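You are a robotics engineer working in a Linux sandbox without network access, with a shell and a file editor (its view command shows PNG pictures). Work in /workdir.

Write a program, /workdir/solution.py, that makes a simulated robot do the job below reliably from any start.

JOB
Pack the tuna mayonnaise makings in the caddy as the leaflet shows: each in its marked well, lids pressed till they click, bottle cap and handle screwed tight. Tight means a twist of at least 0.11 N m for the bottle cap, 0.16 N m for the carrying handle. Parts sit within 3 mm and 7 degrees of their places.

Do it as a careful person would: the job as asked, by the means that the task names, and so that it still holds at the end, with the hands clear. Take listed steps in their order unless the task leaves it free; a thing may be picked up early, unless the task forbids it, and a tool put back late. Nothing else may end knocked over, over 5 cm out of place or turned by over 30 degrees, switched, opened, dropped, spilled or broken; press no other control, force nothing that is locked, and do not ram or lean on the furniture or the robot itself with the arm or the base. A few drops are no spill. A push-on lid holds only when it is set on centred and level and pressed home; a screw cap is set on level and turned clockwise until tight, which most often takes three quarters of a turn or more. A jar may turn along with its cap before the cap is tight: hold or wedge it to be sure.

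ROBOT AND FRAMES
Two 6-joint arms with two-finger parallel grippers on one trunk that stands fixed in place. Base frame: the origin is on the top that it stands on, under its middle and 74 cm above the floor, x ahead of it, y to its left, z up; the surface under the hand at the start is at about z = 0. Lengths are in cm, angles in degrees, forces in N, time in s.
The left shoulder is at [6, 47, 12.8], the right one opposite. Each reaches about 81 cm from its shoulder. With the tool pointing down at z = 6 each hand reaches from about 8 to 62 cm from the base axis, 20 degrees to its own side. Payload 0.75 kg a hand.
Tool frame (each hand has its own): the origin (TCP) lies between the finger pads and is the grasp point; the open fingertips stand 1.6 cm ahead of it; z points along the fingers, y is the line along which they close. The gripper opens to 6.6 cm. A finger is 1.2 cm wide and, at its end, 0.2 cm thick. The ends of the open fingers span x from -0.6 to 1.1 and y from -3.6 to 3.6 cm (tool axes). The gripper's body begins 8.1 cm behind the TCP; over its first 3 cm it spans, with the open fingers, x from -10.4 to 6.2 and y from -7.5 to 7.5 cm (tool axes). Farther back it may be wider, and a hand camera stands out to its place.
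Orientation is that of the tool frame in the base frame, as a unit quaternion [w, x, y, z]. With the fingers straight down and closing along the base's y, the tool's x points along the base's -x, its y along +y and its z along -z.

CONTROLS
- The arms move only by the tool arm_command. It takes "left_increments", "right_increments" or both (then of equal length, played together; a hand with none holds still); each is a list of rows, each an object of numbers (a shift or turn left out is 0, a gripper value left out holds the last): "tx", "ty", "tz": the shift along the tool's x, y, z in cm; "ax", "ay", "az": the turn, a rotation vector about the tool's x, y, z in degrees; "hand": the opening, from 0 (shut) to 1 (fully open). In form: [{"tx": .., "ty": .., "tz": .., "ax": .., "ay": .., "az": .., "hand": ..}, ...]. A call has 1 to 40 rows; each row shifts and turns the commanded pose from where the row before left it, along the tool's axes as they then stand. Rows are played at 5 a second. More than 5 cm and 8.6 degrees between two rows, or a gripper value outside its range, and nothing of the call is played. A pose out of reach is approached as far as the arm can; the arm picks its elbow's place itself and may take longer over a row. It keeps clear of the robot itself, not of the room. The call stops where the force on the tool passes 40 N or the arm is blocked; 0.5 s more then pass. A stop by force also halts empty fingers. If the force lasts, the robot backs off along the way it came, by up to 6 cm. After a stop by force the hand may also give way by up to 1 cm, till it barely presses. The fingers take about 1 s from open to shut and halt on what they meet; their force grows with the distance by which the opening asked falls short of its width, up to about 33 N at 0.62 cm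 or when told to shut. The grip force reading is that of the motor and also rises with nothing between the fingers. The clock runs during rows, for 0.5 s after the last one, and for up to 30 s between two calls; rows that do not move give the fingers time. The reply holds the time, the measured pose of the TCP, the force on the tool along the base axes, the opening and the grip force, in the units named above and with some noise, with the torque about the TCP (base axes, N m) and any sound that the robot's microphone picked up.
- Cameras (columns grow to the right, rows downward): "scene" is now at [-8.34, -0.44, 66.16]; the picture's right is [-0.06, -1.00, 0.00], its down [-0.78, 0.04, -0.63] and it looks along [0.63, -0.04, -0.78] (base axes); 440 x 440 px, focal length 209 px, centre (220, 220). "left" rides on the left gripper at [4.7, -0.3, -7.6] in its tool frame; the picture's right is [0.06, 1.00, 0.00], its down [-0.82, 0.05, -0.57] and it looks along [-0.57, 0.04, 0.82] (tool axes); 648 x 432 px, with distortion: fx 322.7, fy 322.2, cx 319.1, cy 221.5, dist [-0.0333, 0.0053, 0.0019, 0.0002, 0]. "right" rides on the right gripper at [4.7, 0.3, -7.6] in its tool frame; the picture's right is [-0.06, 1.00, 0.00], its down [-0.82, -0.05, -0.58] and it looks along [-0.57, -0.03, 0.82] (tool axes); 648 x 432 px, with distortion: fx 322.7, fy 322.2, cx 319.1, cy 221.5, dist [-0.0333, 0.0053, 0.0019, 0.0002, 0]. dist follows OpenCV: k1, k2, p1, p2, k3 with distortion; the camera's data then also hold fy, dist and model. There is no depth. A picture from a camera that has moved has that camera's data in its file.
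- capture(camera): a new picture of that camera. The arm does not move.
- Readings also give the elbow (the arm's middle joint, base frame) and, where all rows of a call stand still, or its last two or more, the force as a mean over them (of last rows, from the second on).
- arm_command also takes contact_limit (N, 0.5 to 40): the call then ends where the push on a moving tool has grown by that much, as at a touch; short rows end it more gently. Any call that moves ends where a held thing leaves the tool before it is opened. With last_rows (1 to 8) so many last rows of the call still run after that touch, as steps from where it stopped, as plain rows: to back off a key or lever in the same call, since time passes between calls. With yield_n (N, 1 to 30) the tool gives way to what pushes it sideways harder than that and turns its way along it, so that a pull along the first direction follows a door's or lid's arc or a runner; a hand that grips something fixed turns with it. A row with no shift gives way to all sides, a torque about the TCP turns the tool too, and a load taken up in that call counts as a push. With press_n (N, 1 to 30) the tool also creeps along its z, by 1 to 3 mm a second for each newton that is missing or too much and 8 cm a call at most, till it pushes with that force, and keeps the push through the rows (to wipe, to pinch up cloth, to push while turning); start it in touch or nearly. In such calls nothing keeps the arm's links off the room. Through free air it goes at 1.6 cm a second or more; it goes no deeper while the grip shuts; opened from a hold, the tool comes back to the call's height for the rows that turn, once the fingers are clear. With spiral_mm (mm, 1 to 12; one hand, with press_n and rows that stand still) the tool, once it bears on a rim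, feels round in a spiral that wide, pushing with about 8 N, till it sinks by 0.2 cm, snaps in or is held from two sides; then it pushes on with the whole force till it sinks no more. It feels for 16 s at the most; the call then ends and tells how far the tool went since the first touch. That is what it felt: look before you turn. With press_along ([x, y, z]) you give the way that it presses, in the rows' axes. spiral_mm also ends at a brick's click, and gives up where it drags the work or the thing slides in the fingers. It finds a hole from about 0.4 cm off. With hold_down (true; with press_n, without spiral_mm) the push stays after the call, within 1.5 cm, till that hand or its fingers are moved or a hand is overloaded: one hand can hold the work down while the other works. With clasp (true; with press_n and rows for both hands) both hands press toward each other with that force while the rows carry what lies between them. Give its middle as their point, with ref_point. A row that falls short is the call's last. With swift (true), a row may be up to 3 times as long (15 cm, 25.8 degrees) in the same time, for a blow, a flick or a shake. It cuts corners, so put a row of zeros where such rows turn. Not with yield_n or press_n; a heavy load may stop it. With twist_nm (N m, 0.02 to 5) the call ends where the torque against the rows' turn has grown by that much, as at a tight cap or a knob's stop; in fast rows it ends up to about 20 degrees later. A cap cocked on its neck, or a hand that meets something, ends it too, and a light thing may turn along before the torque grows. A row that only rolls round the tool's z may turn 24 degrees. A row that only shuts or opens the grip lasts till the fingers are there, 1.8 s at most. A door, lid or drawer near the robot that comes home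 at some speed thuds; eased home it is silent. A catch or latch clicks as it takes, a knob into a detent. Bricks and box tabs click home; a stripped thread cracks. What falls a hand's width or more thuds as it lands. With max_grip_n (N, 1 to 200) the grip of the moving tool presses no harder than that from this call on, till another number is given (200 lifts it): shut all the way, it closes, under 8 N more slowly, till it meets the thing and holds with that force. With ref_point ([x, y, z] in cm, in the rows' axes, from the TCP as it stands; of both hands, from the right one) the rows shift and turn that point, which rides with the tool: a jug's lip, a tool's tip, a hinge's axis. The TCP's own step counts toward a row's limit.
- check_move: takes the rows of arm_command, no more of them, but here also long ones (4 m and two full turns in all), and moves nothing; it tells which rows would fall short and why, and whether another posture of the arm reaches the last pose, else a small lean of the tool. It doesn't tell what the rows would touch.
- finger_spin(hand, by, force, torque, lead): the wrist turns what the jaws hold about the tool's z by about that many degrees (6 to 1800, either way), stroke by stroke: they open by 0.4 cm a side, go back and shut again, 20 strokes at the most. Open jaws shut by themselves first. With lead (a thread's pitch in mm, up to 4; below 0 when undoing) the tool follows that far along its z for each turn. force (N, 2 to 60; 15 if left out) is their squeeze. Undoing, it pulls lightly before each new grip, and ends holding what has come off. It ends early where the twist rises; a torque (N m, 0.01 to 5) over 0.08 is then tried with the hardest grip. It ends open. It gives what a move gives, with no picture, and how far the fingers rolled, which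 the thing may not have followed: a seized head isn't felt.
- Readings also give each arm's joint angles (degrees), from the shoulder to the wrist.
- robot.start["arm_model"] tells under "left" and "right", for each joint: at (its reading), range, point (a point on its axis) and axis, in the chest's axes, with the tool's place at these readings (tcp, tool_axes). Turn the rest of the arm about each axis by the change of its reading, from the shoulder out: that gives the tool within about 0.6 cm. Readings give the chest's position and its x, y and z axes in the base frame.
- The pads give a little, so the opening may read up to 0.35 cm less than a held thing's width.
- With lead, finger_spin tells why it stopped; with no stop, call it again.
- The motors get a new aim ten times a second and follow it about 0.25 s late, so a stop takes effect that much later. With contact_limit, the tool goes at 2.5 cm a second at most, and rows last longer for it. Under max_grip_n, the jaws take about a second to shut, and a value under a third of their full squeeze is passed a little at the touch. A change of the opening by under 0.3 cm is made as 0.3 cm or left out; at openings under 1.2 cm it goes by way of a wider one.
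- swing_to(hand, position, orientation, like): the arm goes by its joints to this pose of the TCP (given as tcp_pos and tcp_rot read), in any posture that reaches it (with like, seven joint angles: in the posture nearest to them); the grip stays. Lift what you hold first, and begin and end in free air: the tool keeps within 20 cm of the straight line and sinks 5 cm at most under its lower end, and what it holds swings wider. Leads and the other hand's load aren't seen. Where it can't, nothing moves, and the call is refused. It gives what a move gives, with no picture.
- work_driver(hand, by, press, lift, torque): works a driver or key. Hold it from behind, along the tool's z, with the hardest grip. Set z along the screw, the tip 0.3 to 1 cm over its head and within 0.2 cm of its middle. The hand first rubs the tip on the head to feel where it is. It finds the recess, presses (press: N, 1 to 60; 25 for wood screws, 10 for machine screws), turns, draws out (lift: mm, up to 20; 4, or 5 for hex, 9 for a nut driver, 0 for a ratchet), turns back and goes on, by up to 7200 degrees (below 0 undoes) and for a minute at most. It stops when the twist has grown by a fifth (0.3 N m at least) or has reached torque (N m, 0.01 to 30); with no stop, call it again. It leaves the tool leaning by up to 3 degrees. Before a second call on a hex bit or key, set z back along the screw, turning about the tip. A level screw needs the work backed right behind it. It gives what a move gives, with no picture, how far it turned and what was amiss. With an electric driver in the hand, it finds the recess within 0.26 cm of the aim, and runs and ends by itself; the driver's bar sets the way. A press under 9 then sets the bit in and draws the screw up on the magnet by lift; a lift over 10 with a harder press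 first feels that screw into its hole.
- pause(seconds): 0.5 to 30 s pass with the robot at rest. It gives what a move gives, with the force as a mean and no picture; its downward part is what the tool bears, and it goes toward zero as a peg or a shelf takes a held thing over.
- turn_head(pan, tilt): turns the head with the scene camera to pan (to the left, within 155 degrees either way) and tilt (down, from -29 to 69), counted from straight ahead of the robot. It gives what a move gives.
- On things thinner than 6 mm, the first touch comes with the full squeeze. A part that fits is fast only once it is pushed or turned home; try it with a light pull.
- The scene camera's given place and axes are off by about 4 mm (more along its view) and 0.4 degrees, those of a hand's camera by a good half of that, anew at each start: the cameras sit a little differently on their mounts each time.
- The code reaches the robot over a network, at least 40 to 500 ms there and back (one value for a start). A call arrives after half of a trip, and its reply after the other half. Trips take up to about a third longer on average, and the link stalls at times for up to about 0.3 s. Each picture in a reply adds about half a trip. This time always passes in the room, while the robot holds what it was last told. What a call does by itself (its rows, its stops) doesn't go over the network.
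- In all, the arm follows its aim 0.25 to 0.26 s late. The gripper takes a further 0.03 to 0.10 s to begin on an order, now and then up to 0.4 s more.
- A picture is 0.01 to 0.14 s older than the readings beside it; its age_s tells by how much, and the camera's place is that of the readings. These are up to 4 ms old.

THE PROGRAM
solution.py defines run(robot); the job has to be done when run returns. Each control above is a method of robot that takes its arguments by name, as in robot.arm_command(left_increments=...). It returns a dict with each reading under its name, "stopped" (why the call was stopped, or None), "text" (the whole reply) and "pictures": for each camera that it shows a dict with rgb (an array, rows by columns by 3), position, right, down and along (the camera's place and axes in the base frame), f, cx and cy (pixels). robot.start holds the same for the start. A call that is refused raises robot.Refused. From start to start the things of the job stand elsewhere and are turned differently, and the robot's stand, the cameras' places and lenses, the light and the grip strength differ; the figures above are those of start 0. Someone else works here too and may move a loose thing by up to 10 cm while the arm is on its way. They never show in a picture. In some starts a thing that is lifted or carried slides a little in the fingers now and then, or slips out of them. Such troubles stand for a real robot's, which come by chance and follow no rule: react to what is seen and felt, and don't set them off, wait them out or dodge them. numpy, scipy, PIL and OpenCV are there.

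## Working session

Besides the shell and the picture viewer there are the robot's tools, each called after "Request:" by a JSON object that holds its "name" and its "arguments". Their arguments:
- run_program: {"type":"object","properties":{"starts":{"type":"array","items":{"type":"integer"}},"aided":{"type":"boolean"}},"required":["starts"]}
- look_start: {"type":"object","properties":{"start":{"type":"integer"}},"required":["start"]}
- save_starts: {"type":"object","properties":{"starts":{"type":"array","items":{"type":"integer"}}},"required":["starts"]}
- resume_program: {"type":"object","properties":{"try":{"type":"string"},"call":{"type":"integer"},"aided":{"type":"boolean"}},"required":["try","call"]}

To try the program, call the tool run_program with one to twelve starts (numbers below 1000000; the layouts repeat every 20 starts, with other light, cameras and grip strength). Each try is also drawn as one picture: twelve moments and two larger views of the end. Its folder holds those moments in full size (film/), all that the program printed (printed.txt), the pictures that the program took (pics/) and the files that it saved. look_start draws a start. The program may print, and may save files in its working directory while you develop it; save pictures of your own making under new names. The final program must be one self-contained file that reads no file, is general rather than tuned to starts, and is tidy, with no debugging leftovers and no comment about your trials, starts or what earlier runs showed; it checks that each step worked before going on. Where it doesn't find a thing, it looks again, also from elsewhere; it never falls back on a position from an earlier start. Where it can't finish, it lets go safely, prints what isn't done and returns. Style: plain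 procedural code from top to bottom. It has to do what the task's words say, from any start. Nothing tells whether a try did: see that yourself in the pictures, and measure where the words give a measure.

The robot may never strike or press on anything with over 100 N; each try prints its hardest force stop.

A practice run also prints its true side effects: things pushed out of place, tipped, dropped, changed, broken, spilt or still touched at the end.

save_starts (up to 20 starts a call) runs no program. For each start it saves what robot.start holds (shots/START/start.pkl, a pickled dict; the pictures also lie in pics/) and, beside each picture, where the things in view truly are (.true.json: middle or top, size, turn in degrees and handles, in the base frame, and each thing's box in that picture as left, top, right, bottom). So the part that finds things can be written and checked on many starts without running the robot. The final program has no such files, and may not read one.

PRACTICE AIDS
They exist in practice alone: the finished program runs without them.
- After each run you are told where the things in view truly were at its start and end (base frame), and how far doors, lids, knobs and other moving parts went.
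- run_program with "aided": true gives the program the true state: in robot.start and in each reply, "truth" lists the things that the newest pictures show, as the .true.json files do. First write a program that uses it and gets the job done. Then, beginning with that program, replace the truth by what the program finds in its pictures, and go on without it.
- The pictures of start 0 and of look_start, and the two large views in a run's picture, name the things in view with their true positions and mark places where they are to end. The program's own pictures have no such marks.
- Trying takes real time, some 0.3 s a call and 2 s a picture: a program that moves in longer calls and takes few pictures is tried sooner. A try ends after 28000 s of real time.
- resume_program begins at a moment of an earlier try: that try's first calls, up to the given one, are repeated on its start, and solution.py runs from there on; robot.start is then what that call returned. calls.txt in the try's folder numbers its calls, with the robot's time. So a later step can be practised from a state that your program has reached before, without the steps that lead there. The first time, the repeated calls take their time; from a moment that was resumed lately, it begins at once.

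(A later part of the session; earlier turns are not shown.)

```bash
cd /workdir && cat src/55_travel.py src/60_calibrate.py src/65_seek.py src/70_plan.py
```

```text
# ---------------------------------------------------------------- travelling

def within_reach(hand, pose):
    """The pose, shifted and leant as far as the arm's length, its elbow and its wrist ask for."""
    for _ in range(100):
        q, inward = inverse(hand, pose) - ARMS[hand]['offsets'], unit(ARMS[hand]['shoulder'][:2] - pose[:2, 3])
        if q[2] < JOINT_LOW[2] + 4:
            pose = shift(*(0.25 * inward)) @ pose
        elif elbow_room(hand, q) < 0.2:
            pose = shift(0.25 * (q[1] < 0), 0.25 * SIDE[hand] * (q[1] >= 0)) @ pose
        elif q[4] > JOINT_HIGH[4] - 2:
            pose = shift(*pose[:3, 3]) @ motion([0, 0, 0, -inward[1], inward[0], 0]) @ shift(*-pose[:3, 3]) @ pose
        else:
            break
    return pose


def raised(hand, pose, height):
    return within_reach(hand, shift(z=height) @ pose)


def gap_along(hand, poses):
    """How near the hand and its load come to anything at these poses."""
    arm, points = ARMS[hand], hand_points(opening(hand))
    if arm['held']:
        points = np.vstack([points, apply(arm['grip'], skin(THINGS[arm['held']]['kind']))])
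    return room(np.array([apply(pose, points) for pose in poses]), solids((hand, arm['held'])))


def route(hand, goal, stride):
    """The lowest way up, across and down to the goal that is clear; None if there is none."""
    start = tool_pose(hand)
    ends = min(gap_along(hand, [start, goal]), 0.6) - 0.3
    lowest, best = max(start[2, 3], goal[2, 3]), (0.4, None)
    for level in np.arange(lowest, max(lowest + 1, 38), 1.5):
        up, over = (raised(hand, pose, level - pose[2, 3]) for pose in (start, goal))
        legs = [[within_reach(hand, pose) for pose in line(hand, a, b, step)]
                for a, b, step in ((start, up, 1.5), (up, over, stride), (over, goal, 1.5))]
        gap = gap_along(hand, legs[1])
        if (gap > best[0] and gap_along(hand, legs[0] + legs[2]) > ends
                and min(joint_room(hand, pose) for pose in legs[1] + [goal]) > 0):
            best = (gap, sum((leg + leg[-1:] * (len(leg) > 1) for leg in legs), []))
        if best[0] > 2.0:
            break
    return best[1]


def in_plane(hand, place, lean):
    """The tool pose at this place that leans straight away from its shoulder."""
    return shift(*place) @ pointing_down(heading(place - ARMS[hand]['shoulder']), lean)


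def swing(hand, goal):
    """Pitches the hand to a pose in its arm's plane, which leads safely through a straight wrist."""
    now = tool_pose(hand)
    start = in_plane(hand, now[:3, 3], 180 - tilt(now))
    for lift in (shift(z=height) for height in (0, 3, 6, 10, 15)):
        poses = line(hand, start, lift @ start) + line(hand, lift @ start, lift @ goal)
        if gap_along(hand, poses[1:]) > 0.5:
            return follow(hand, poses)
    raise Setback(f'the {hand} hand has no room to turn')


def travel(hand, goal, required=True):
    """Takes the hand to the goal over whatever stands between."""
    poses = route(hand, goal, 2.2 if ARMS[hand]['held'] else 3.2)
    if poses is None and required:
        raise Setback(f'the {hand} hand has no clear way')
    if poses is not None:
        follow(hand, poses)
    return poses is not None


def parking_pose(hand):
    return shift(30, -42 * SIDE[hand], 25) @ pointing_down(0)


def park(hand):
    """Takes the hand out of the other's way."""
    place = parking_pose(hand)
    if np.linalg.norm(tool_pose(hand)[:3, 3] - place[:3, 3]) > 3:
        travel(hand, place)
# ---------------------------------------------------------------- finding the caddy and calibrating

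def well_outline(count=48):
    return np.vstack([circle(WELL_RING, 0.0, tint_contrast(WELL_TINTS[name], WOOD), place, count)
                      for name, place in WELLS.items()])


def caddy_outline(view, pose):
    outline = np.vstack([well_outline(), rectangle(CADDY_HALF, 0.0, (1.2, 0, 0), spacing=0.7),
                         rectangle([BOTTLE_WELL_HALF] * 2, 0.065, (0.0, -1.3, 2.2), BOTTLE_WELL)])
    return outline[in_sight_of(view, apply(pose, outline[:, :3]))]


def locate_caddy():
    """Finds the caddy roughly with the scene camera."""
    for attempt in range(3):
        if attempt:
            call('turn_head', pan=25.0 * (-1) ** attempt, tilt=50.0)
        view = photograph('scene')
        shifts, best = level_shifts(24, 0.8), (0.0, None)
        for yaw in range(-180, 180, 8):
            pose = shift(34, 0, CADDY_TOP) @ turn('z', yaw)
            scores = scan(view, pose, well_outline(8), shifts, gap=2.0)
            if scores.max() > best[0]:
                best = (scores.max(), shift(*shifts[scores.argmax()]) @ pose)
        if best[0] > 0.4:
            pose = fit([view], best[1], lambda *_: well_outline(24), (1, 1, 0, 0, 0, 6), (3, 2))['pose']
            return STATE.update(caddy=pose, table=pose @ shift(z=-CADDY_TOP))
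    raise Setback('the caddy was not found')


def sight_caddy(view, reach):
    """The caddy's pose as this picture shows it, sought within reach of where it is expected."""
    pose, shifts, best = STATE['caddy'], level_shifts(reach, 0.3), (-1.0, None)
    for yaw in ((-4, 0, 4) if reach > 1 else (0,)):
        scores = scan(view, pose @ turn('z', yaw), well_outline(24), shifts, gap=5.0)
        if scores.max() > best[0]:
            best = (scores.max(), shift(*shifts[scores.argmax()]) @ pose @ turn('z', yaw))
    result = fit([view], best[1], caddy_outline, (2, 2, 2, 5, 5, 5), (14, 8, 5, 3, 3))
    return result if result['share'] > 0.75 and result['agree'] > 130 else None


def solve_calibration(sightings):
    """Joint offsets, camera mounts and the caddy's pose that explain all sightings of the caddy."""
    start = STATE['caddy']
    spread = np.r_[[1.0, 1.0, 1.0, 3.0, 2.0, 3.0, 0.3, 0.3, 0.3, 0.3, 0.3, 0.3] * 2, 2.0, 2.0, 5.0]

    def caddy_at(values):
        return start @ motion([values[24], values[25], 0, 0, 0, values[26]])

    def misses(values):
        parts = [values / spread]
        for view, in_camera, weights in sightings:
            own = values[:12] if view['hand'] == 'left' else values[12:24]
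            camera = corrected(view['hand'], view['joints'], view['reported'], own[:6]) @ motion(own[6:])
            parts.append(weights @ step_of(inv(camera @ in_camera) @ caddy_at(values)))
        return np.concatenate(parts)

    values = least_squares(misses, np.zeros(27), loss='soft_l1', f_scale=3.0, max_nfev=25).x
    for hand, own in (('left', values[:12]), ('right', values[12:24])):
        ARMS[hand].update(offsets=own[:6], mount=own[6:])
    STATE.update(caddy=caddy_at(values), table=caddy_at(values) @ shift(z=-CADDY_TOP))


def viewpoint(target, distance, yaw, lean=0.0, slant=0.0):
    """A tool pose from which the camera sees the target in the open part of its picture."""
    pose = pointing_down(yaw, lean) @ turn('x', slant)
    return shift(*target) @ pose @ shift(-4.7 + 0.33 * distance, 0, 7.6 - 0.94 * distance)


def calibrate():
    """Shows each hand the caddy from several sides and learns how its readings are off."""
    sightings = []
    for hand, side in SIDE.items():
        count = 0
        for distance, yaw, lean, slant in ((26, 20, 5, 0), (22, -55, 0, 12), (18, -10, 18, -8), (20, 45, 28, 0),
                                           (18, 110, 12, 8), (22, 150, -5, -14), (17, 60, -6, 0), (27, 70, 16, 6),
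                                           (24, 0, 12, 0), (24, 90, 20, 0), (20, 35, 10, 0)):
            pose = viewpoint(STATE['caddy'][:3, 3], distance, side * yaw, lean, side * slant)
            if count >= 8 or not travel(hand, within_reach(hand, pose), required=False):
                continue
            view = photograph(hand)
            result = sight_caddy(view, 0.9) if count >= 2 else None
            result = result or sight_caddy(view, 4.0)
            if result:
                floor = np.diag([0.03, 0.03, 0.03, 0.07, 0.07, 0.07]) ** 2
                weights = np.linalg.cholesky(inv(0.1 * result['covariance'] + floor)).T
                sightings.append((view, inv(view['camera']) @ result['pose'], weights))
                solve_calibration(sightings)
                count += 1
        if count < 5:
            raise Setback(f'the {hand} hand could not be calibrated on the caddy')
        park(hand)
# ---------------------------------------------------------------- finding the parts

def paint(colour, tint):
    """How much these colour features look like the tint, from 0 to 1."""
    size = np.linalg.norm(tint, axis=-1)
    red, blue = np.transpose(unit(np.asarray(tint)))
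    along, across = colour[..., 1] * red + colour[..., 2] * blue, colour[..., 2] * red - colour[..., 1] * blue
    return np.clip(along / size / 0.25 - 1, 0, 1) * np.exp(-0.5 * (across / (0.07 + 0.25 * np.abs(along))) ** 2)


def colour_match(view, name, pose):
    """How well the colours just inside the part's edges are those that it should have there."""
    outline = visible_outline(view, name, pose)
    pixels, normals = edge_pixels(view, pose, outline)
    distance = np.linalg.norm(pose[:3, 3] - view['camera'][:3, 3])
    inside = pixels - max(1.5, 35 / distance) * normals
    free = sample(view['free'], inside) > 0.99
    colour, contrast = sample(view['colour'], inside)[free], outline[free, 9:]
    tinted, plain = np.abs(contrast[:, 1:]).sum(1) > 0, np.abs(contrast).sum(1) == 0
    tints = contrast[tinted, 1:] / (contrast[tinted, 1:] ** 2).sum(1)[:, None]
    matches = [paint(colour[tinted], tints)]
    if THINGS[name]['kind'] != 'pot':
        matches.append(np.exp(-0.5 * (np.linalg.norm(colour[plain, 1:], axis=1) / 0.2) ** 2))
    return min([match.mean() for match in matches if len(match) > 4], default=1.0)


def spots(view, name):
    """Where the picture may show the part's mark: pixels with their strengths."""
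    kind, cell = THINGS[name]['kind'], 0.3
    height, blur, inner, outer, least = MARKS[kind]
    if kind in ('lid', 'handle'):
        layer = view['colour'] @ (BRIGHT if kind == 'lid' else tint_contrast(TINTS[name]))
    else:
        layer = paint(view['colour'], TINTS[name])
    x, y = np.mgrid[-6:68:cell, -62:62:cell]
    grid = np.dstack([x, y, 0 * x + BOARD_TOP + height])
    pixels = project(view, grid)
    weight, total = (cv2.GaussianBlur(sample(np.float32(values * view['free']), pixels), (0, 0), blur / cell)
                     for values in (1, layer))
    near = np.linalg.norm(grid - view['camera'][:3, 3], axis=2) < 50
    mean = np.where((weight > 0.6) & near, total / np.maximum(weight, 0.6), np.nan)
    ways = [turn('z', angle)[:2, 0] / cell for angle in range(0, 360, 45)]
    steps = [np.roll(mean, np.round(inner * way).astype(int), (0, 1))
             - np.roll(mean, np.round(outer * way).astype(int), (0, 1)) for way in ways]
    strength = np.sort(np.nan_to_num(steps), axis=0)[2:5].mean(0)
    peaks = (strength == ndimage.maximum_filter(strength, 9)) & (strength > least)
    return list(zip(strength[peaks], pixels[peaks]))


def resting_poses(kind):
    """The ways in which a part may rest at the origin, each with the place of its mark on it."""
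    if kind == 'bottle':
        lemon = (-SHAPES[kind][0][0], 0, LEMON[0])
        return [(pose, lemon) for yaw in range(0, 360, 15) for pose in (turn('z', yaw), lying_pose(kind, (0, 0, 0), yaw))]
    mark = (0, 0, GRIP_HEIGHT[kind] if kind == 'handle' else MARKS[kind][0])
    directions = {'handle': range(0, 360, 8), 'pot': range(0, 360, 20)}.get(kind, ())
    return [(np.eye(4), mark)] + [(lying_pose(kind, (0, 0, 0), direction), mark) for direction in directions]


def ground_heights(point, margin):
    """The heights of the surfaces that lie under this point or within the margin of it."""
    on_caddy = (np.abs(apply(inv(STATE['caddy']), point)[:2]) - CADDY_HALF).max()
    on_board = (np.abs(apply(inv(STATE['table']), point)[:2] - BOARD_MIDDLE) - BOARD_HALF).max()
    surfaces = ((CADDY_TOP, on_caddy < margin), (BOARD_TOP, on_board < margin and on_caddy > -margin),
                (0.0, on_board > -margin))
    return [height for height, there in surfaces if there]


def leaning(pose):
    """The pose of a lid on the table, propped up on the board where it reaches over its edge."""
    place, radius = apply(inv(STATE['table']), pose[:3, 3])[:2] - BOARD_MIDDLE, SHAPES['lid'][0][0]
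    beyond = np.abs(place) - BOARD_HALF
    if beyond.max() > radius:
        return pose
    rise = BOARD_TOP / (radius + max(beyond.max(), 0.2))
    outward = heading(STATE['table'][:2, :2] @ (np.sign(place) * (beyond == beyond.max())))
    return pose @ shift(z=radius * rise) @ turn('z', outward) @ turn('y', np.degrees(np.arcsin(rise)))


def is_taken(view, name, pose):
    """Whether the picture shows another known part in the direction of this pose."""
    eye = view['camera'][:3, 3]
    ray = unit(middle_of(THINGS[name]['kind'], pose) - eye)
    others = [middle_of(thing['kind'], pose_of(known)) for known, thing in THINGS.items()
              if known != name and pose_of(known) is not None]
    return any(np.linalg.norm(np.cross(middle - eye, ray)) < 1.8 for middle in others)


def guesses(view, name, pixel):
    """Poses that would put the part's mark at this pixel without running into anything known."""
    kind, world, found = THINGS[name]['kind'], solids((name, 'table', 'board', 'wall', 'peg', 'stud', *SIDE)), []
    for pose, mark in resting_poses(kind):
        at = apply(pose, mark)
        for ground in (0.0, BOARD_TOP, CADDY_TOP):
            point = on_level(view, pixel, ground + at[2])[0]
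            guess = shift(*(point - at)) @ pose
            sight = point + np.linspace(0, 0.6, 14)[:, None] * (view['camera'][:3, 3] - point)
            facing = kind != 'bottle' or unit(view['camera'][:3, 3] - point) @ pose[:3, 0] < -0.2
            if (facing and ground in ground_heights(middle_of(kind, guess), 1.0) and room(sight, world) > -0.2
                    and room(apply(guess, [(0, 0, 1), (0, 0, HEIGHT[kind])]), world) > 0):
                found.append(leaning(guess) if kind == 'lid' and not ground else guess)
    return [guess for guess in found if not is_taken(view, name, guess)]


def likelihood(name, pose):
    return 0.8 if THINGS[name]['kind'] == 'pot' and tilt(pose) > 45 else 1.0


def judge(view, name, pose, slack=1.0):
    """Fits the part near this pose and rates from 0 to 1 how well the picture bears it out."""
    kind = THINGS[name]['kind']
    lean = 8.0 if kind == 'lid' else slack * (2.0 if tilt(pose) > 3 else 0.5)
    spread = (0.6, 0.6, min(0.25 * slack, 0.8), lean, lean, 5.0 * (kind == 'bottle' or tilt(pose) > 45))
    result = fit_part(name, [view], pose, spread, (9, 5, 3), shift(*middle_of(kind, pose)))
    pose = result['pose']
    whole = len(part_outline(name, apply(inv(pose), view['camera'][:3, 3])))
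    edges = min(result['share'], 1.6 * result['agree'] / whole)
    result['rating'] = edges * min(1.0, colour_match(view, name, pose) / 0.55) * likelihood(name, pose)
    floor = min(ground_heights(middle_of(kind, pose), 3.0) + [BOARD_TOP]) - 0.1
    result['pose'] = shift(z=max(floor - apply(pose, skin(kind))[:, 2].min(), 0.0)) @ pose
    return result


def best_match(view, name, poses, reach):
    """The best fit of the part within reach of any of these poses."""
    shifts, ranked = level_shifts(reach, 0.25), []
    for pose in poses:
        outline = part_outline(name, apply(inv(pose), view['camera'][:3, 3]))
        distance = np.linalg.norm(pose[:3, 3] - view['camera'][:3, 3])
        scores = scan(view, pose, outline[::2], shifts, gap=max(2.0, 70 / distance))
        ranked.append((scores.max() * likelihood(name, pose), shift(*shifts[scores.argmax()]) @ pose))
    ranked.sort(key=lambda entry: -entry[0])
    results = [judge(view, name, pose) for score, pose in ranked[:4] if score > max(0.08, 0.7 * ranked[0][0])]
    return max(results, key=rating, default=None)


def rating(result):
    return result['rating'] if result else 0.0


def identify(name, views):
    """The fit of the part that these pictures bear out best; None if they show nothing like it."""
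    candidates = [(strength, view, pixel) for view in views for strength, pixel in spots(view, name)]
    best, tried = None, 0
    for _, view, pixel in sorted(candidates, key=lambda candidate: -candidate[0]):
        poses = guesses(view, name, pixel)
        tried += bool(poses)
        result = best_match(view, name, poses, 2.0 if THINGS[name]['kind'] == 'pot' else 1.0)
        if rating(result) > rating(best) and not is_taken(view, name, result['pose']):
            best = result
        if rating(best) > 0.78 - 0.004 * tried or tried > 60:
            break
    return best
# ---------------------------------------------------------------- choosing hand and grip

def width_of(name, grip):
    """How wide the part is where this grip, the part's pose in the tool frame, pinches it."""
    shape = SHAPES[THINGS[name]['kind']]
    height = apply(inv(grip), PINCH)[2]
    return 2 * next((solid for solid in shape if height < solid[4]), shape[-1])[0]


def open_width(name, grip):
    return min(width_of(name, grip) + 1.8, FULL_OPENING)


def turns_of(name):
    """The turns about its axis that leave a part as it was."""
    return [turn('z', angle) for angle in range(0, 360, 90 if name == 'bottle' else 10)]


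def grips_of(name, leans):
    """Grips that lean this far from the part's axis, each with its cost."""
    kind, grips = THINGS[name]['kind'], []
    for lean in leans:
        across = abs(lean) > 45
        on_axis = name in THREADS and lean == 0
        for rank, height in enumerate(SIDE_GRIP_HEIGHTS.get(kind, ()) if across else [GRIP_HEIGHT[kind]]):
            pose = shift(z=height) @ pointing_down(0, lean) @ shift(*-PINCH) @ shift(PAD_X * on_axis, 0, 0.3 * across)
            grips.append((inv(pose), abs(abs(lean) - 90 * across) / 25 + 0.2 * rank))
    return grips


def ease(hand, pose, points, worlds):
    """How comfortable a pose and the way down to it are; None if they are out of the question."""
    if pose[2, 2] > -0.7:
        return None
    joints = min(joint_room(hand, pose) - 5, joint_room(hand, shift(z=2.5) @ pose))
    if joints < 0:
        return None
    way = [raised(hand, pose, height) for height in (0, 1, 2, 3.5, 5, 7)] + [pose @ shift(z=-back) for back in (2, 4, 6)]
    swept = np.array([apply(station, points) for station in way])
    ground, beside = room(swept[0], worlds[0]), room(swept, worlds[1])
    if ground < -0.3 or beside < -0.3:
        return None
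    q = inverse(hand, pose)
    return (min(joints / 12, 1) + np.interp(beside, (-0.3, 0.05, 0.5, 1.5), (-4.0, 0.4, 1.5, 2.5)) + min(ground / 0.2, 1)
            - abs(q[3]) / 60 - abs(q[5]) / 400 - max(45 - q[2], 0) / 30)


def best_pose(hand, name, grip, place, without=()):
    """The easiest tool pose that holds the part at this place, and its ease."""
    over_caddy = (np.abs(apply(inv(STATE['caddy']), place[:3, 3])[:2]) < CADDY_HALF).all()
    ground = ('table', 'board', 'caddy') if over_caddy else ('table', 'board')
    everything = set(solids()[0])
    worlds = solids(everything - set(ground)), solids((name, *SIDE, *ground, *without))
    points, best = hand_points(open_width(name, grip)), (None, -np.inf)
    for spin in turns_of(name):
        pose = place @ spin @ inv(grip)
        score = ease(hand, pose, points, worlds)
        if score is not None and score > best[1]:
            best = (pose, score)
    return best


def plan(name, grips, goals, hands=SIDE, pose=None):
    """The best hand, grip and goal for carrying a part from where it is; None if no hand can do it.

    Each goal is a place with the names of what the part is to touch there."""
    best = (-np.inf, None)
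    for hand in hands:
        for grip, cost in grips:
            score = best_pose(hand, name, grip, pose_of(name) if pose is None else pose)[1] - cost
            for goal in goals if score + 4.5 > best[0] else ():
                total = score + (best_pose(hand, name, grip, *goal)[1] if goal else 4.5)
                if total > best[0]:
                    best = (total, {'hand': hand, 'grip': grip, 'goal': goal, 'ease': total})
    return best[1]


def comfort(choice):
    return choice['ease'] if choice else -np.inf
```

```bash
cd /workdir && cat src/72_look.py src/75_handle.py
```

```text
# ---------------------------------------------------------------- looking

def outlooks(table):
    """The hands and poses for a table of places to look at, each with its place."""
    for hand, side in SIDE.items():
        for (x, y), yaw, lean in table:
            target = apply(STATE['table'], (x, -side * y, BOARD_TOP))
            yield hand, within_reach(hand, viewpoint(target, 30, -side * yaw, lean)), target


def look_from(hand, pose):
    """The picture from this pose in a list; an empty list if the hand cannot go there."""
    park(other(hand))
    if not ARMS[hand]['held'] and opening(hand) < FULL_OPENING - 0.3:
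        set_opening(hand, FULL_OPENING)
    return [photograph(hand)] if travel(hand, pose, required=False) else []


def survey():
    """Looks over the whole table and notes where the parts are."""
    views = [view for hand, pose, _ in outlooks(SURVEY) for view in look_from(hand, pose)]
    for name in THINGS:
        result = identify(name, views) if pose_of(name) is None else None
        if rating(result) > CONVINCING:
            set_pose(name, result['pose'])


def search(name):
    """Looks for a part from one place after another, beginning where it was last seen."""
    near, best = THINGS[name]['last seen'], None
    stations = list(outlooks(SECOND_LOOKS + SURVEY))
    if near is not None:
        hand = 'left' if near[1] > 0 else 'right'
        yaw = heading(near - ARMS[hand]['shoulder'])
        stations += [(hand, within_reach(hand, viewpoint(near * (1, 1, 0), 32, yaw, 12)), near)]
        stations.sort(key=lambda station: np.linalg.norm(station[2] - near))
    for count, (hand, pose, _) in enumerate(stations):
        best = max(best, identify(name, look_from(hand, pose)), key=rating)
        if rating(best) > max(0.65 - 0.02 * count, CONVINCING):
            break
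    if rating(best) < 0.45:
        raise Setback(f'the {name} was not found')
    set_pose(name, best['pose'])


def lose(name):
    THINGS[name].update({'last seen': pose_of(name)[:3, 3], 'pose': None, 'packed': False})


def look_at(view, name):
    """Corrects a loose part's pose by a close picture of where it should be."""
    before = pose_of(name)
    result = max(judge(view, name, before), best_match(view, name, [before], 1.25), key=rating)
    if rating(result) < 0.5:
        result = max(result, judge(view, name, result['pose'], 12.0), key=rating)
    STATE['last'] = result
    if rating(result) > 0.4:
        return set_pose(name, result['pose'])
    lose(name)
    result = identify(name, [view])
    if rating(result) > CONVINCING:
        set_pose(name, result['pose'])
    raise Setback(f'the {name} is not where it was')


def resight_caddy(view):
    """Brings the caddy's pose up to date and tells by what motion it has changed."""
    before = STATE['caddy']
    level = shift(before[0, 3], before[1, 3], CADDY_TOP) @ turn('z', heading(before[:3, 0]))
    result = fit([view], level, caddy_outline, (0.4, 0.4, 0.15, 0.1, 0.1, 0.7), (12, 6, 3))
    STATE['last'] = result
    if result['share'] < 0.4 or result['agree'] < 20:
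        STATE['caddy in doubt'] = True
        raise Setback('the caddy is not where it was')
    STATE['caddy'] = result['pose']
    return result['pose'] @ inv(before)


def refind_caddy():
    """Seeks the caddy all round the place where it was."""
    for hand, yaw in (('right', 20), ('left', -20), ('right', 70), ('left', -70)):
        for view in look_from(hand, within_reach(hand, viewpoint(STATE['caddy'][:3, 3], 30, yaw, 8))):
            start, shifts = STATE['caddy'], level_shifts(12, 0.5)
            poses = [start @ turn('z', angle) for angle in range(-40, 41, 4)]
            scores = np.array([scan(view, pose, well_outline(16), shifts, gap=4.0) for pose in poses])
            k, j = np.unravel_index(scores.argmax(), scores.shape)
            STATE['caddy'] = shift(*shifts[j]) @ poses[k]
            for _ in range(2):
                result = fit([view], STATE['caddy'], caddy_outline, (1, 1, 0.1, 0.1, 0.1, 4), (10, 5, 3))
                STATE['caddy'] = result['pose']
            if result['share'] > 0.6 and result['agree'] > 80:
                STATE['caddy in doubt'] = False
                return
            STATE['caddy'] = start
    raise Setback('the caddy was not found again')
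# ---------------------------------------------------------------- picking up and setting down

def grasp_pose(hand, name, grip, place, without=()):
    pose = best_pose(hand, name, grip, place, without)[0]
    if pose is None:
        raise Setback(f'the {hand} hand has no room at the {name}')
    return pose


def check_grip(hand):
    """Measures how the part sits in the fingers and returns the picture."""
    arm = ARMS[hand]
    name, view = arm['held'], photograph(hand)
    if opening(hand) < width_of(name, arm['grip']) - 0.7:
        raise Setback(f'the {name} has left the fingers')
    pose, pinch = pose_of(name), view['tool'] @ shift(*PINCH)
    slid = [pinch @ shift(z=slide) @ turn('y', lean) @ inv(pinch) @ pose for slide in (0.0, 0.7) for lean in (-14, 0, 14)]
    result = confirm(name, view, pose, slid, (0.3, 0.3, 0.3, 0.4, 2.5, 0.5), pinch)
    arm['grip'] = inv(view['tool']) @ result['pose']
    return view


def close_on(hand, name, grasp):
    """Brings the open fingers round the part, shuts them on it and tells how they hold it."""
    grip = inv(grasp) @ pose_of(name)
    near = grasp @ shift(z=-2.0)
    set_opening(hand, open_width(name, grip))
    move(hand, near, 1.0)
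    settle(hand, near, 0.2)
    if not ARMS[other(hand)]['held']:
        before = pose_of(name)
        look_at(photograph(hand), name)
        change = middle_of(THINGS[name]['kind'], pose_of(name)) - middle_of(THINGS[name]['kind'], before)
        if np.linalg.norm(change) > 0.6:
            raise Setback(f'the {name} has shifted')
        grasp = shift(*change) @ grasp
    move(hand, grasp, 0.5)
    settle(hand, grasp, 0.12, tries=3)
    squeeze(hand, SQUEEZE)
    if abs(opening(hand) - width_of(name, grip)) > 0.6:
        raise Setback(f'the fingers did not shut on the {name} as they should')
    grip = inv(tool_pose(hand)) @ pose_of(name)
    return shift(y=-apply(grip, [0, 0, apply(inv(grip), PINCH)[2]])[1]) @ grip


def pick(hand, name, grip):
    """Takes a close look at the part, grasps it and lifts it."""
    park(other(hand))
    set_opening(hand, FULL_OPENING)
    travel(hand, raised(hand, grasp_pose(hand, name, grip, pose_of(name)) @ shift(z=-6), 1))
    look_at(photograph(hand), name)
    grasp = grasp_pose(hand, name, grip, pose_of(name))
    ARMS[hand].update(grip=close_on(hand, name, grasp), held=name)
    move(hand, raised(hand, grasp, 3), 0.8)
    check_grip(hand)


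def draw_back(hand):
    move(hand, within_reach(hand, tool_pose(hand) @ shift(z=-6)), 1.0)


def let_go(hand):
    """Opens the fingers and draws them back."""
    arm = ARMS[hand]
    name = arm['held']
    set_pose(name, pose_of(name))
    arm['held'] = None
    set_opening(hand, open_width(name, arm['grip']))
    draw_back(hand)


def put_down(hand, place):
    """Sets the held part down on open ground and looks where it has come to rest."""
    name, grip = ARMS[hand]['held'], ARMS[hand]['grip']
    tool = grasp_pose(hand, name, grip, place)
    travel(hand, raised(hand, tool, 2.5))
    place = tool @ grip
    check_grip(hand)
    tool = place @ inv(ARMS[hand]['grip'])
    move(hand, shift(z=-0.1) @ tool, 0.4)
    let_go(hand)
    look_at(photograph(hand), name)


def stage_places(name):
    """The free places in front of the board where the part can rest the way up that it is."""
    kind, spots = THINGS[name]['kind'], [apply(STATE['table'], (*spot, 0)) for spot in STAGE]
    if tilt(pose_of(name)) < 45:
        places = [shift(*spot) @ turn('z', yaw) for spot in spots for yaw in ((0, 45) if kind == 'bottle' else (0,))]
    else:
        places = [lying_pose(kind, spot, direction) for spot in spots for direction in range(-150, 0, 30)]
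    world = solids((name, 'table', *SIDE))
    return [place for place in places if room(apply(place, skin(kind)), world) > 1.0]


def end_hand_over():
    """Parts the hands and turns the left one down again."""
    level = tool_pose('left')
    if not ARMS['left']['held']:
        move('left', level @ shift(z=-5), 1.0)
    park('right')
    swing('left', in_plane('left', apply(level, (0, 0, -8)) * (1, 1, 0) + (0, 0, 13), 0))
    park('left')


def hand_over(name):
    """The left hand turns its load upright in front of the board and the right takes it from above."""
    left, world = ARMS['left'], solids((name, 'table', 'board', *SIDE))
    spots = [apply(STATE['table'], (*spot, 0)) for spot in STAGE[:3]]
    spot = max(spots, key=lambda place: min(room(place + (0, 0, 3), world), 7.0))
    level = in_plane('left', spot, heading((-left['grip'][2, 2], -left['grip'][0, 2])) % 360) @ shift(*-PINCH)
    load = np.vstack([hand_points(opening('left')), apply(left['grip'], skin(THINGS[name]['kind']))])
    level = shift(z=3.0 - apply(level, load)[:, 2].min()) @ level
    travel('left', in_plane('left', spot + (0, 0, 13), 0))
    swing('left', level)
    settle('left', level, 0.3)
    check_grip('left')
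    grip = grips_of(name, [0])[0][0]
    set_opening('right', FULL_OPENING)
    travel('right', raised('right', grasp_pose('right', name, grip, pose_of(name)), 5.5))
    spread = (0.5, 0.5, 0.5, 1.5, 1.5, 2 * (name == 'bottle'))
    result = fit_part(name, [photograph('right')], pose_of(name), spread, (20, 10, 4, 3))
    STATE['last'] = result
    left['grip'] = inv(tool_pose('left')) @ result['pose']
    grip = close_on('right', name, grasp_pose('right', name, grip, pose_of(name)))
    set_opening('left', FULL_OPENING)
    left['held'] = None
    ARMS['right'].update(held=name, grip=grip)
    end_hand_over()
    check_grip('right')


def set_aside(hand):
    """Puts the held part down in front of the board."""
    name = ARMS[hand]['held']
    places = [place for place in stage_places(name) if best_pose(hand, name, ARMS[hand]['grip'], place)[0] is not None]
    if not places:
        raise Setback(f'there is no free place for the {name}')
    put_down(hand, places[0])


def fits_grip(hand, goal):
    """Whether the hand can set its load at the goal as it holds it; a thread needs a straight hand."""
    name, grip = ARMS[hand]['held'], ARMS[hand]['grip']
    return (name not in THREADS or tilt(grip) > 174) and best_pose(hand, name, grip, *goal)[0] is not None


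def carrying_plan(name, goal, pose=None):
    """How to take a part toward its goal: from above, or by its side if it lies."""
    if tilt(pose_of(name) if pose is None else pose) > 45:
        return plan(name, grips_of(name, (90, 75, 105, 62)), [None], ['left'], pose)
    return plan(name, grips_of(name, (0,) if name in THREADS else (0, 10, 20, 28, 35)), [goal], SIDE, pose)


def staging_plan(name, goal):
    """How to move a part to a place from where a hand can carry it to its goal."""
    leans = (0, 10, 20, 28, 35, 44) if tilt(pose_of(name)) < 45 else (90, -90, 75, -75, 105, -105, 60, -60, 120, -120)
    places = [(place, ()) for place in stage_places(name) if comfort(carrying_plan(name, goal, place)) > 6]
    return plan(name, grips_of(name, leans), places)


def fetch(name, goal):
    """Gets the part into a hand that can set it at the goal, and tells which hand that is."""
    for _ in range(4):
        hand = holder(name)
        if hand and tilt(pose_of(name)) > 45:
            if hand == 'left' and ARMS[hand]['grip'][0, 2] < -0.7:
                hand_over(name)
            else:
                set_aside(hand)
            hand = holder(name)
        if hand and fits_grip(hand, goal):
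            return hand
        if hand:
            set_aside(hand)
        if pose_of(name) is None:
            search(name)
        direct = carrying_plan(name, goal)
        staged = staging_plan(name, goal) if comfort(direct) < 5.5 else None
        choice = staged if comfort(staged) > comfort(direct) + 1 else direct
        if not choice:
            raise Setback(f'no hand can get at the {name}')
        pick(choice['hand'], name, choice['grip'])
        if choice is staged:
            put_down(choice['hand'], choice['goal'][0])
    raise Setback(f'the {name} could not be taken in a useful grip')
```

```bash
cd /workdir && cat src/80_fitting.py src/90_run.py; cat dev/log.py; cat off.py; cat rep.py; cat build.sh
```

```text
# ---------------------------------------------------------------- fitting the parts

def bring(hand, goal, mouth):
    """Carries the held part over its seat, whose mouth lies that far above it, and measures both afresh."""
    arm = ARMS[hand]
    tool = grasp_pose(hand, arm['held'], arm['grip'], *goal)
    seat = tool @ arm['grip']
    park(other(hand))
    travel(hand, raised(hand, tool, mouth + 4.5))
    view = check_grip(hand)
    seat = resight_caddy(view) @ seat
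    if 'bottle' in goal[1]:
        before = pose_of('bottle')
        set_pose('bottle', fit_part('bottle', [view], before, (0.2, 0.2, 0, 0, 0, 2))['pose'], packed=True)
        seat = shift(*(pose_of('bottle') - before)[:3, 3]) @ seat
    return seat


def height_over(hand, seat):
    return pose_of(ARMS[hand]['held'])[2, 3] - seat[2, 3]


def lower(hand, seat, height):
    """Lowers the held part in short steps that undo its drift; tells if it gets below this height over its seat."""
    for _ in range(int((height_over(hand, seat) - height + 1.1) / 0.3)):
        miss = pose_of(ARMS[hand]['held'])[:3, 3] - seat[:3, 3]
        if miss[2] > height:
            move(hand, shift(-miss[0], -miss[1], -0.3) @ tool_pose(hand))
    return height_over(hand, seat) < height


def insert(hand, seat, mouth, tries):
    """Feeds the held part through the mouth, lifting it again where it lands on the rim; tells if it is in."""
    arm = ARMS[hand]
    for attempt in range(tries):
        aim = shift(*(0.1 * (attempt > 1) * turn('z', 135 * attempt)[:2, 0])) @ seat
        move(hand, shift(z=mouth + 0.9) @ aim @ inv(arm['grip']), 1.0)
        check_grip(hand)
        if not fits_grip(hand, (seat, tuple(THINGS) + ('stud',))):
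            raise Setback(f'the {arm["held"]} has turned in the fingers')
        settle(hand, shift(z=mouth + 0.8) @ aim @ inv(arm['grip']), 0.15, arm['grip'][:3, 3])
        if lower(hand, aim, mouth - 0.45):
            return True
    return False


def inspect(hand, name, seat):
    """Looks at a part that was put on its seat; tells how far beside and above that it is, and how tilted."""
    view = photograph(hand)
    seat = resight_caddy(view) @ seat
    about = shift(*middle_of(THINGS[name]['kind'], seat))
    askew = [about @ turn('z', way) @ shift(0.5, 0, 0.6) @ turn('y', 20) @ turn('z', -way) @ inv(about) @ seat
             for way in range(0, 360, 45)]
    spread = (0.35, 0.35, 0.15, 2.0, 2.0, 5.0 * (name == 'bottle'))
    result = confirm(name, view, seat, askew + [shift(z=0.6) @ seat, pose_of(name)], spread, about)
    if result['share'] < 0.3:
        lose(name)
        raise Setback(f'the {name} is not where it was put')
    set_pose(name, result['pose'], THINGS[name]['packed'])
    miss = inv(seat) @ result['pose']
    return np.hypot(miss[0, 3], miss[1, 3]), miss[2, 3], tilt(miss)


def pack_in_well(name):
    """Stands a pot or the bottle in its well."""
    well = shift(*WELLS.get(name, BOTTLE_WELL), -WELL_DEPTH)
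    hand = fetch(name, (STATE['caddy'] @ well, ()))
    seat = bring(hand, (STATE['caddy'] @ well, ()), WELL_DEPTH)
    if insert(hand, seat, WELL_DEPTH, 2):
        move(hand, shift(z=0.2) @ seat @ inv(ARMS[hand]['grip']), 0.3)
    press(hand, 3)
    if height_over(hand, seat) > 0.5:
        press(hand, 5, spiral_mm=4)
    if height_over(hand, seat) > 0.5:
        raise Setback(f'the {name} does not enter its well')
    let_go(hand)
    beside, above, lean = inspect(hand, name, seat)
    if beside > 0.5 or above > 0.4 or lean > 7:
        raise Setback(f'the {name} does not stand in its well')
    found = inv(well) @ inv(STATE['caddy']) @ pose_of(name)
    offset = np.clip(middle_of(THINGS[name]['kind'], found)[:2], -0.15, 0.15)
    set_pose(name, STATE['caddy'] @ well @ shift(*offset) @ turn('z', heading(found[:2, 0])), packed=True)


def choose_lid(goal):
    """The loose lid that is easiest to bring to this goal."""
    loose = [name for name, thing in THINGS.items() if thing['kind'] == 'lid' and not thing['packed']]
    known = [name for name in loose if pose_of(name) is not None]
    held = [name for name in known if holder(name)]
    if held or len(known) < len(loose):
        return (held + [name for name in loose if name not in known])[0]
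    return max(known, key=lambda name: comfort(carrying_plan(name, goal)))


def press_lid(hand, name, heard_before):
    """Presses on the lid's middle with shut fingers, harder each time, and tells if it has clicked."""
    def clicked():
        return any('snap' in sound or 'click' in sound for sound in STATE['sounds'][heard_before:])

    top = tool_pose(hand)
    top[:3, 3] += apply(pose_of(name), (0, 0, HEIGHT['lid'] + 0.6)) - apply(top, (PAD_X, 0, TIP_Z))
    set_opening(hand, 0)
    move(hand, top, 1.0)
    settle(hand, top, 0.15)
    for force in (10, 16, 22, 27, 30):
        press(hand, force, 10)
        if clicked():
            break
    move(hand, raised(hand, top, 5), 1.0)
    return clicked()


def close_pot(pot):
    """Sets a lid on the pot and presses it home."""
    name = choose_lid((pose_of(pot) @ shift(z=LID_SEAT), (pot,)))
    hand = fetch(name, (pose_of(pot) @ shift(z=LID_SEAT), (pot,)))
    seat = bring(hand, (pose_of(pot) @ shift(z=LID_SEAT), (pot,)), 0.7)
    heard_before = len(STATE['sounds'])
    insert(hand, seat, 0.7, 2)
    press(hand, 5)
    if height_over(hand, seat) > 0.4:
        raise Setback(f'the {name} does not slip over the {pot} pot')
    let_go(hand)
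    beside, above, lean = inspect(hand, name, seat)
    if beside > 0.5 or lean > 8:
        raise Setback(f'the {name} does not lie true on the {pot} pot')
    if not press_lid(hand, name, heard_before):
        raise Setback(f'the {name} did not click on the {pot} pot')
    set_pose(name, pose_of(name), packed=True)


def set_on_thread(name, goal):
    """Sets the cap or the handle on its thread and tells which hand has it."""
    hand = fetch(name, goal)
    seat = bring(hand, goal, 0.75)
    if not insert(hand, seat, 0.75, 4):
        raise Setback(f'the {name} does not go on its thread')
    press(hand, 5)
    set_pose(name, seat, packed=True)
    ARMS[hand]['held'] = None
    return hand


def return_to(name):
    """Puts open fingers round a part that sits on its thread and tells which hand that is."""
    choice = plan(name, grips_of(name, (0,)), [None])
    if not choice:
        raise Setback(f'no hand can get at the {name}')
    hand = choice['hand']
    grasp = grasp_pose(hand, name, choice['grip'], pose_of(name))
    park(other(hand))
    set_opening(hand, FULL_OPENING)
    travel(hand, raised(hand, grasp, 3))
    move(hand, grasp, 0.5)
    settle(hand, grasp)
    return hand


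def screw_tight(hand, name):
    """Turns the part clockwise in strokes and tells if it has come to hold against the twist."""
    pitch, twist = THREADS[name][2:]
    grip = grips_of(name, (0,))[0][0]
    axis = shift(*pose_of(name)[:2, 3], tool_pose(hand)[2, 3]) @ pointing_down(0)
    turned, resisted = 0.0, False
    while turned < 2400:
        squeeze(hand, 200)
        if opening(hand) < width_of(name, grip) - 0.7:
            return False
        if resisted:
            angle, stopped = roll(hand, 30, 2, pitch, twist_nm=twist)
            turned += angle
            if stopped and angle < 12:
                return True
        angle, resisted = roll(hand, 150 - SIDE[hand] * read_joints(hand)[5], 8, pitch, twist_nm=twist)
        turned += max(angle, 10.0)
        set_opening(hand, open_width(name, grip))
        roll(hand, -150 - SIDE[hand] * read_joints(hand)[5], 22)
        spin = heading((inv(axis) @ tool_pose(hand))[:2, 0])
        settle(hand, axis @ shift(z=min(pitch * turned / 360, 0.6)) @ turn('z', spin), 0.1, (0, 0, 1))
    return False


def screw_on(name, base):
    """Sets the cap on the bottle, or the handle on the stud, and screws it tight."""
    def at_height(height):
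        return (pose_of(base) if base in THINGS else STATE['caddy'] @ shift(*STUD)) @ shift(z=height)

    loose, tight = THREADS[name][:2]
    hand = return_to(name) if THINGS[name]['packed'] else set_on_thread(name, (at_height(loose), (base,)))
    holds = screw_tight(hand, name)
    set_opening(hand, FULL_OPENING)
    draw_back(hand)
    beside, above, lean = inspect(hand, name, at_height(tight))
    if beside > 0.6 or lean > 7 or (above > 0.3 and not holds):
        set_pose(name, pose_of(name))
        raise Setback(f'the {name} has not taken on the {base}')
    if not holds:
        raise Setback(f'the {name} is not tight')
# ---------------------------------------------------------------- the job

def begin(robot):
    STATE.clear()
    STATE.update({'robot': robot, 'reading': robot.start, 'sounds': [], 'caddy in doubt': False})
    for hand in SIDE:
        shoulder = np.add(robot.start['chest position'], robot.start['arm_model'][hand]['point'][1])
        ARMS[hand] = {'shoulder': shoulder, 'offsets': np.zeros(6), 'mount': np.zeros(6),
                      'lead': np.zeros(6), 'held': None}
    kinds = {**{name: 'pot' for name in WELLS}, 'bottle': 'bottle', 'cap': 'cap',
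             **{f'lid {number}': 'lid' for number in range(1, 6)}, 'handle': 'handle'}
    for name, kind in kinds.items():
        THINGS[name] = {'kind': kind, 'pose': None, 'packed': False, 'last seen': None}


def get_ready():
    """Finds the caddy, calibrates both hands on it and finds the parts."""
    for hand in SIDE:
        move(hand, parking_pose(hand))
    locate_caddy()
    calibrate()
    survey()
    for name in THINGS:
        if pose_of(name) is None:
            try:
                search(name)
            except Setback as setback:
                print(f'Setback: {setback}.')


def regroup():
    """After a setback: notes what has left the fingers and lifts the hands clear."""
    call('pause', seconds=1.0)
    for hand, arm in ARMS.items():
        name, now = arm['held'], tool_pose(hand)
        if name and abs(opening(hand) - width_of(name, arm['grip'])) > 0.7:
            lose(name)
            arm['held'] = None
        if now[2, 3] < 20 and not arm['held']:
            set_opening(hand, min(opening(hand) + 1.5, FULL_OPENING))
        if now[2, 3] < 20 and tilt(now) > 120:
            move(hand, raised(hand, now, 5), 1.0)
    if tilt(tool_pose('left')) <= 120:
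        end_hand_over()
    if STATE['caddy in doubt']:
        refind_caddy()


def persist(step, *arguments):
    """Tries a step until it works, a few times at the most; tells if it did."""
    for attempt in range(8):
        try:
            if attempt:
                regroup()
            step(*arguments)
            return True
        except Setback as setback:
            print(f'Setback: {setback}.')
    return False


def clear_away():
    """Sets down whatever is still held and takes the hands out of the way."""
    for hand in SIDE:
        if ARMS[hand]['held']:
            set_aside(hand)
        park(hand)


def run(robot):
    begin(robot)
    steps = [('finding the caddy and the parts', get_ready)]
    steps += [(f'the {name} pot in its well', pack_in_well, name) for name in WELLS]
    steps += [(f'the lid on the {name} pot', close_pot, name) for name in ('olive', 'cucumber', 'tomato', 'mayonnaise', 'tuna')]
    steps += [('the bottle in its well', pack_in_well, 'bottle'), ('the cap on the bottle', screw_on, 'cap', 'bottle'),
              ('the handle on its stud', screw_on, 'handle', 'stud')]
    while steps and persist(*steps[0][1:]):
        steps.pop(0)
    if 'caddy' in STATE:
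        persist(clear_away)
    print('Not done: ' + ', '.join(step[0] for step in steps) + '.' if steps else 'The caddy is packed.')
import pickle, os, time, sys
np.set_printoptions(precision=2, suppress=True, linewidth=200)
DEV = {'calls': 0, 'truth': None, 'log': open('log.txt', 'w', buffering=1)}
def log(*a): print('[%d]' % DEV['calls'], *a, file=DEV['log'])
_print = print
def print(*a, **k):
    _print(*a, **k)
    if 'file' not in k: _print('[%d] >>' % DEV['calls'], *a, file=DEV['log'])
_photograph, _call = photograph, call
def call(control, **arguments):
    reply = _call(control, **arguments)
    DEV['calls'] += control != 'check_move'
    if control == 'capture': DEV['raw'] = reply['pictures'][arguments['camera']]; DEV['truth'] = reply.get('truth')
    if reply.get('stopped') and 'twist_nm' not in arguments: log('STOP', control, reply['stopped'])
    for l in reply['text'].split('\n'):
        if l.startswith('heard'): log(l)
    return reply
def photograph(camera):
    view = _photograph(camera)
    os.makedirs('views', exist_ok=True)
    raw = dict(DEV['raw']); raw['rgb'] = cv2.imencode('.png', raw['rgb'])[1]
    pickle.dump(dict(raw=raw, camera=camera, reading={k: v for k, v in STATE['reading'].items() if k not in ('pictures', 'truth')},
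                     truth=DEV['truth'], arms=ARMS, things=THINGS, tag=DEV.get('tag'),
                     state={k: v for k, v in STATE.items() if k not in ('robot', 'reading')}), open('views/%04d.pkl' % DEV['calls'], 'wb'))
    return view
def kind_of(n): return 'pot' if n.endswith(' pot') else {'pot lid':'lid','bottle cap':'cap','lemon juice bottle':'bottle','carrying handle':'handle'}.get(n)
def true_frame():
    if 'true_caddy' not in STATE:
        c = [t for t in DEV['truth'] if t['name'] == 'wooden caddy']
        if not c: return np.eye(4)
        STATE['true_caddy'] = shift(31.75, round(c[0]['centre'][1]), 4.2)
    return STATE['table'] @ shift(z=CADDY_TOP) @ inv(STATE['true_caddy'])
def tell(name, truth=None):
    truth = truth or DEV['truth']; P = pose_of(name)
    if P is None: return name + ' unknown'
    k = THINGS[name]['kind']; mine = middle_of(k, P); best = None
    for t in truth or ():
        if kind_of(t['name']) == k and (k != 'pot' or name in t['name']):
            c = apply(true_frame(), t['centre']); d = np.linalg.norm(c - mine)
            if best is None or d < best[0]: best = (d, c, t)
    if best is None: return '%s mine %s tilt %.1f' % (name, mine, tilt(P))
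    return '%s true %s t%d | err %s tilt %.1f' % (name, best[2]['centre'], best[2]['tilt'], mine - best[1], tilt(P))
def _q():
    r = STATE.get('last'); return '%d/%.2f/%.2f' % (r['agree'], r['share'], r.get('rating', 0)) if r else '-'
def _wrap(fn, after, before=None):
    orig = globals()[fn]
    def w(*a, **k):
        if before: before(*a, **k)
        r = orig(*a, **k)
        if after: after(r, *a, **k)
        return r
    globals()[fn] = w
def _tag(t): DEV['tag'] = t
def _step(step, *a):
    _tag(step.__name__); log('==', step.__name__, *a, 'cpu %.0f t %.0f' % (time.process_time(), STATE['reading']['time_s']))
    pickle.dump(dict(arms=ARMS, things=THINGS, state={k: v for k, v in STATE.items() if k not in ('robot', 'reading')}), open('state_%d.pkl' % DEV['calls'], 'wb'))
_wrap('persist', None, _step)
_wrap('calibrate', lambda r: log('cal', ARMS['left']['offsets'], ARMS['right']['offsets'], step_of(STATE['caddy'])), lambda: _tag('cal'))
_wrap('survey', lambda r: [log('survey', tell(n, STATE['robot'].start.get('truth'))) for n in THINGS], lambda: _tag('survey'))
_wrap('identify', lambda r, name, views: log('identify', name, len(views), '%.2f' % rating(r), r and middle_of(THINGS[name]['kind'], r['pose'])))
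_wrap('search', lambda r, name: log('found', tell(name)), lambda name: log('search', name))
_wrap('lose', None, lambda name: log('LOSE', _q(), tell(name)))
_wrap('look_at', lambda r, view, name: log('look', _q(), tell(name)))
_wrap('check_grip', lambda r, hand: log('grip', _q(), tell(ARMS[hand]['held'])))
_wrap('pick', None, lambda hand, name, grip: log('pick', hand, name, 'lean %.0f' % (180 - tilt(grip))))
_wrap('close_on', lambda r, hand, name, grasp: log('closed', opening(hand), 'q', read_joints(hand)))
_wrap('resight_caddy', lambda r, view: log('caddy', _q(), step_of(inv(STATE['table'] @ shift(z=CADDY_TOP)) @ STATE['caddy'])))
_wrap('lower', lambda r, hand, seat, h: log('lower %.2f' % h, r, pose_of(ARMS[hand]['held'])[:3, 3] - seat[:3, 3]))
_wrap('press', lambda r, hand, f, *a, **k: log('press', f, k or '', STATE['reading'][hand + '_force'], apply(inv(STATE['caddy']), tool_pose(hand)[:3, 3])))
_wrap('roll', lambda r, hand, angle, step, *a, **k: k and log('roll %.0f' % r[0], r[1], STATE['reading'][hand + '_moment'], apply(inv(STATE['caddy']), tool_pose(hand)[:3, 3])))
_wrap('inspect', lambda r, hand, name, seat: log('inspect', _q(), tell(name), 'beside %.2f above %.2f lean %.1f' % r))
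for _f in ('put_down', 'hand_over', 'set_aside', 'refind_caddy', 'regroup', 'return_to', 'end_hand_over'): _wrap(_f, None, lambda *a, _f=_f: log('--', _f, *a[:1]))
"""offline helpers: load saved views"""
import pickle, glob, cv2, numpy as np, lib
from lib import *
from mont import mont
np.set_printoptions(precision=2, suppress=True, linewidth=200)
def load(f, arms=None):
    d = pickle.load(open(f, 'rb'))
    raw = dict(d['raw']); raw['rgb'] = cv2.imdecode(raw['rgb'], 1)
    STATE.update(d['state']); STATE['reading'] = d['reading']
    ARMS.update(arms or d['arms']); THINGS.clear(); THINGS.update(d['things'])
    STATE.setdefault('sounds', [])
    if 'table' not in d['state'] and 'caddy' in STATE: STATE['table'] = STATE['caddy'] @ shift(z=-CADDY_TOP)
    for t in THINGS.values(): t.setdefault('packed', False)
    v = make_view(raw, d['camera'] if d['camera'] in SIDE else None)
    v.update(truth=d['truth'], tag=d['tag'], rgb=raw['rgb'], file=f)
    return v
def files(run): return sorted(glob.glob(f'runs/{run}/views/*.pkl'))
def draw(v, items, scale=1.0, mask=True):
    im = np.ascontiguousarray(v['rgb'][:, :, ::-1])
    if mask:
        cs, _ = cv2.findContours((v['free'] < 0.5).astype(np.uint8), cv2.RETR_LIST, cv2.CHAIN_APPROX_NONE); cv2.drawContours(im, cs, -1, (90, 60, 0), 1)
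    im = cv2.resize(im, None, fx=scale, fy=scale, interpolation=cv2.INTER_CUBIC)
    for pose, outline, *col in items:
        if not len(outline): continue
        for p in project(v, apply(pose, outline[:, :3])):
            cv2.circle(im, tuple(np.round(((p + 0.5) * scale - 0.5) * 8).astype(int)), 6, col[0] if col else (0, 255, 255), -1, cv2.LINE_AA, 3)
    im = np.ascontiguousarray(im[::-1, ::-1]) if v['hand'] else im
    cv2.putText(im, v['file'].split('/')[1][-7:] + ' ' + v['file'][-8:-4] + ' ' + str(v['hand']) + ' ' + str(v['tag']), (5, 16), 0, 0.5, (0, 255, 255), 1)
    return im
def kind_of(n): return 'pot' if n.endswith(' pot') else {'pot lid':'lid','bottle cap':'cap','lemon juice bottle':'bottle','carrying handle':'handle'}.get(n)
"""short report of runs: rep.py 025"""
import sys,glob,re
for d in sorted(glob.glob(f'runs/{sys.argv[1]}_start*'),key=lambda d:int(d.split('start')[1])):
    L=open(d+'/log.txt').read().split('\n')
    print('#',d,L[-2][:100], [l for l in L if '== ' in l][-1][-18:])
    for l in L:
        if re.search(r'Setback|LOSE|Not |heard: (?!snap)|STOP(?!.*it sank)|search|Error',l): print('  ',l[:170])
    print('   spirals',sum('spiral' in l for l in L))
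#!/bin/bash
cd /workdir
python3 - "$@" <<'PY'
import glob,sys
parts=[open(f).read().strip('\n') for f in sorted(glob.glob('src/*.py'))]
open('lib.py','w').write('\n\n\n'.join(parts)+'\n')
parts+=[open(f).read().strip('\n') for f in sys.argv[1:]]
open('solution.py','w').write('\n\n\n'.join(parts)+'\n')
PY
python3 -c "import solution"
```

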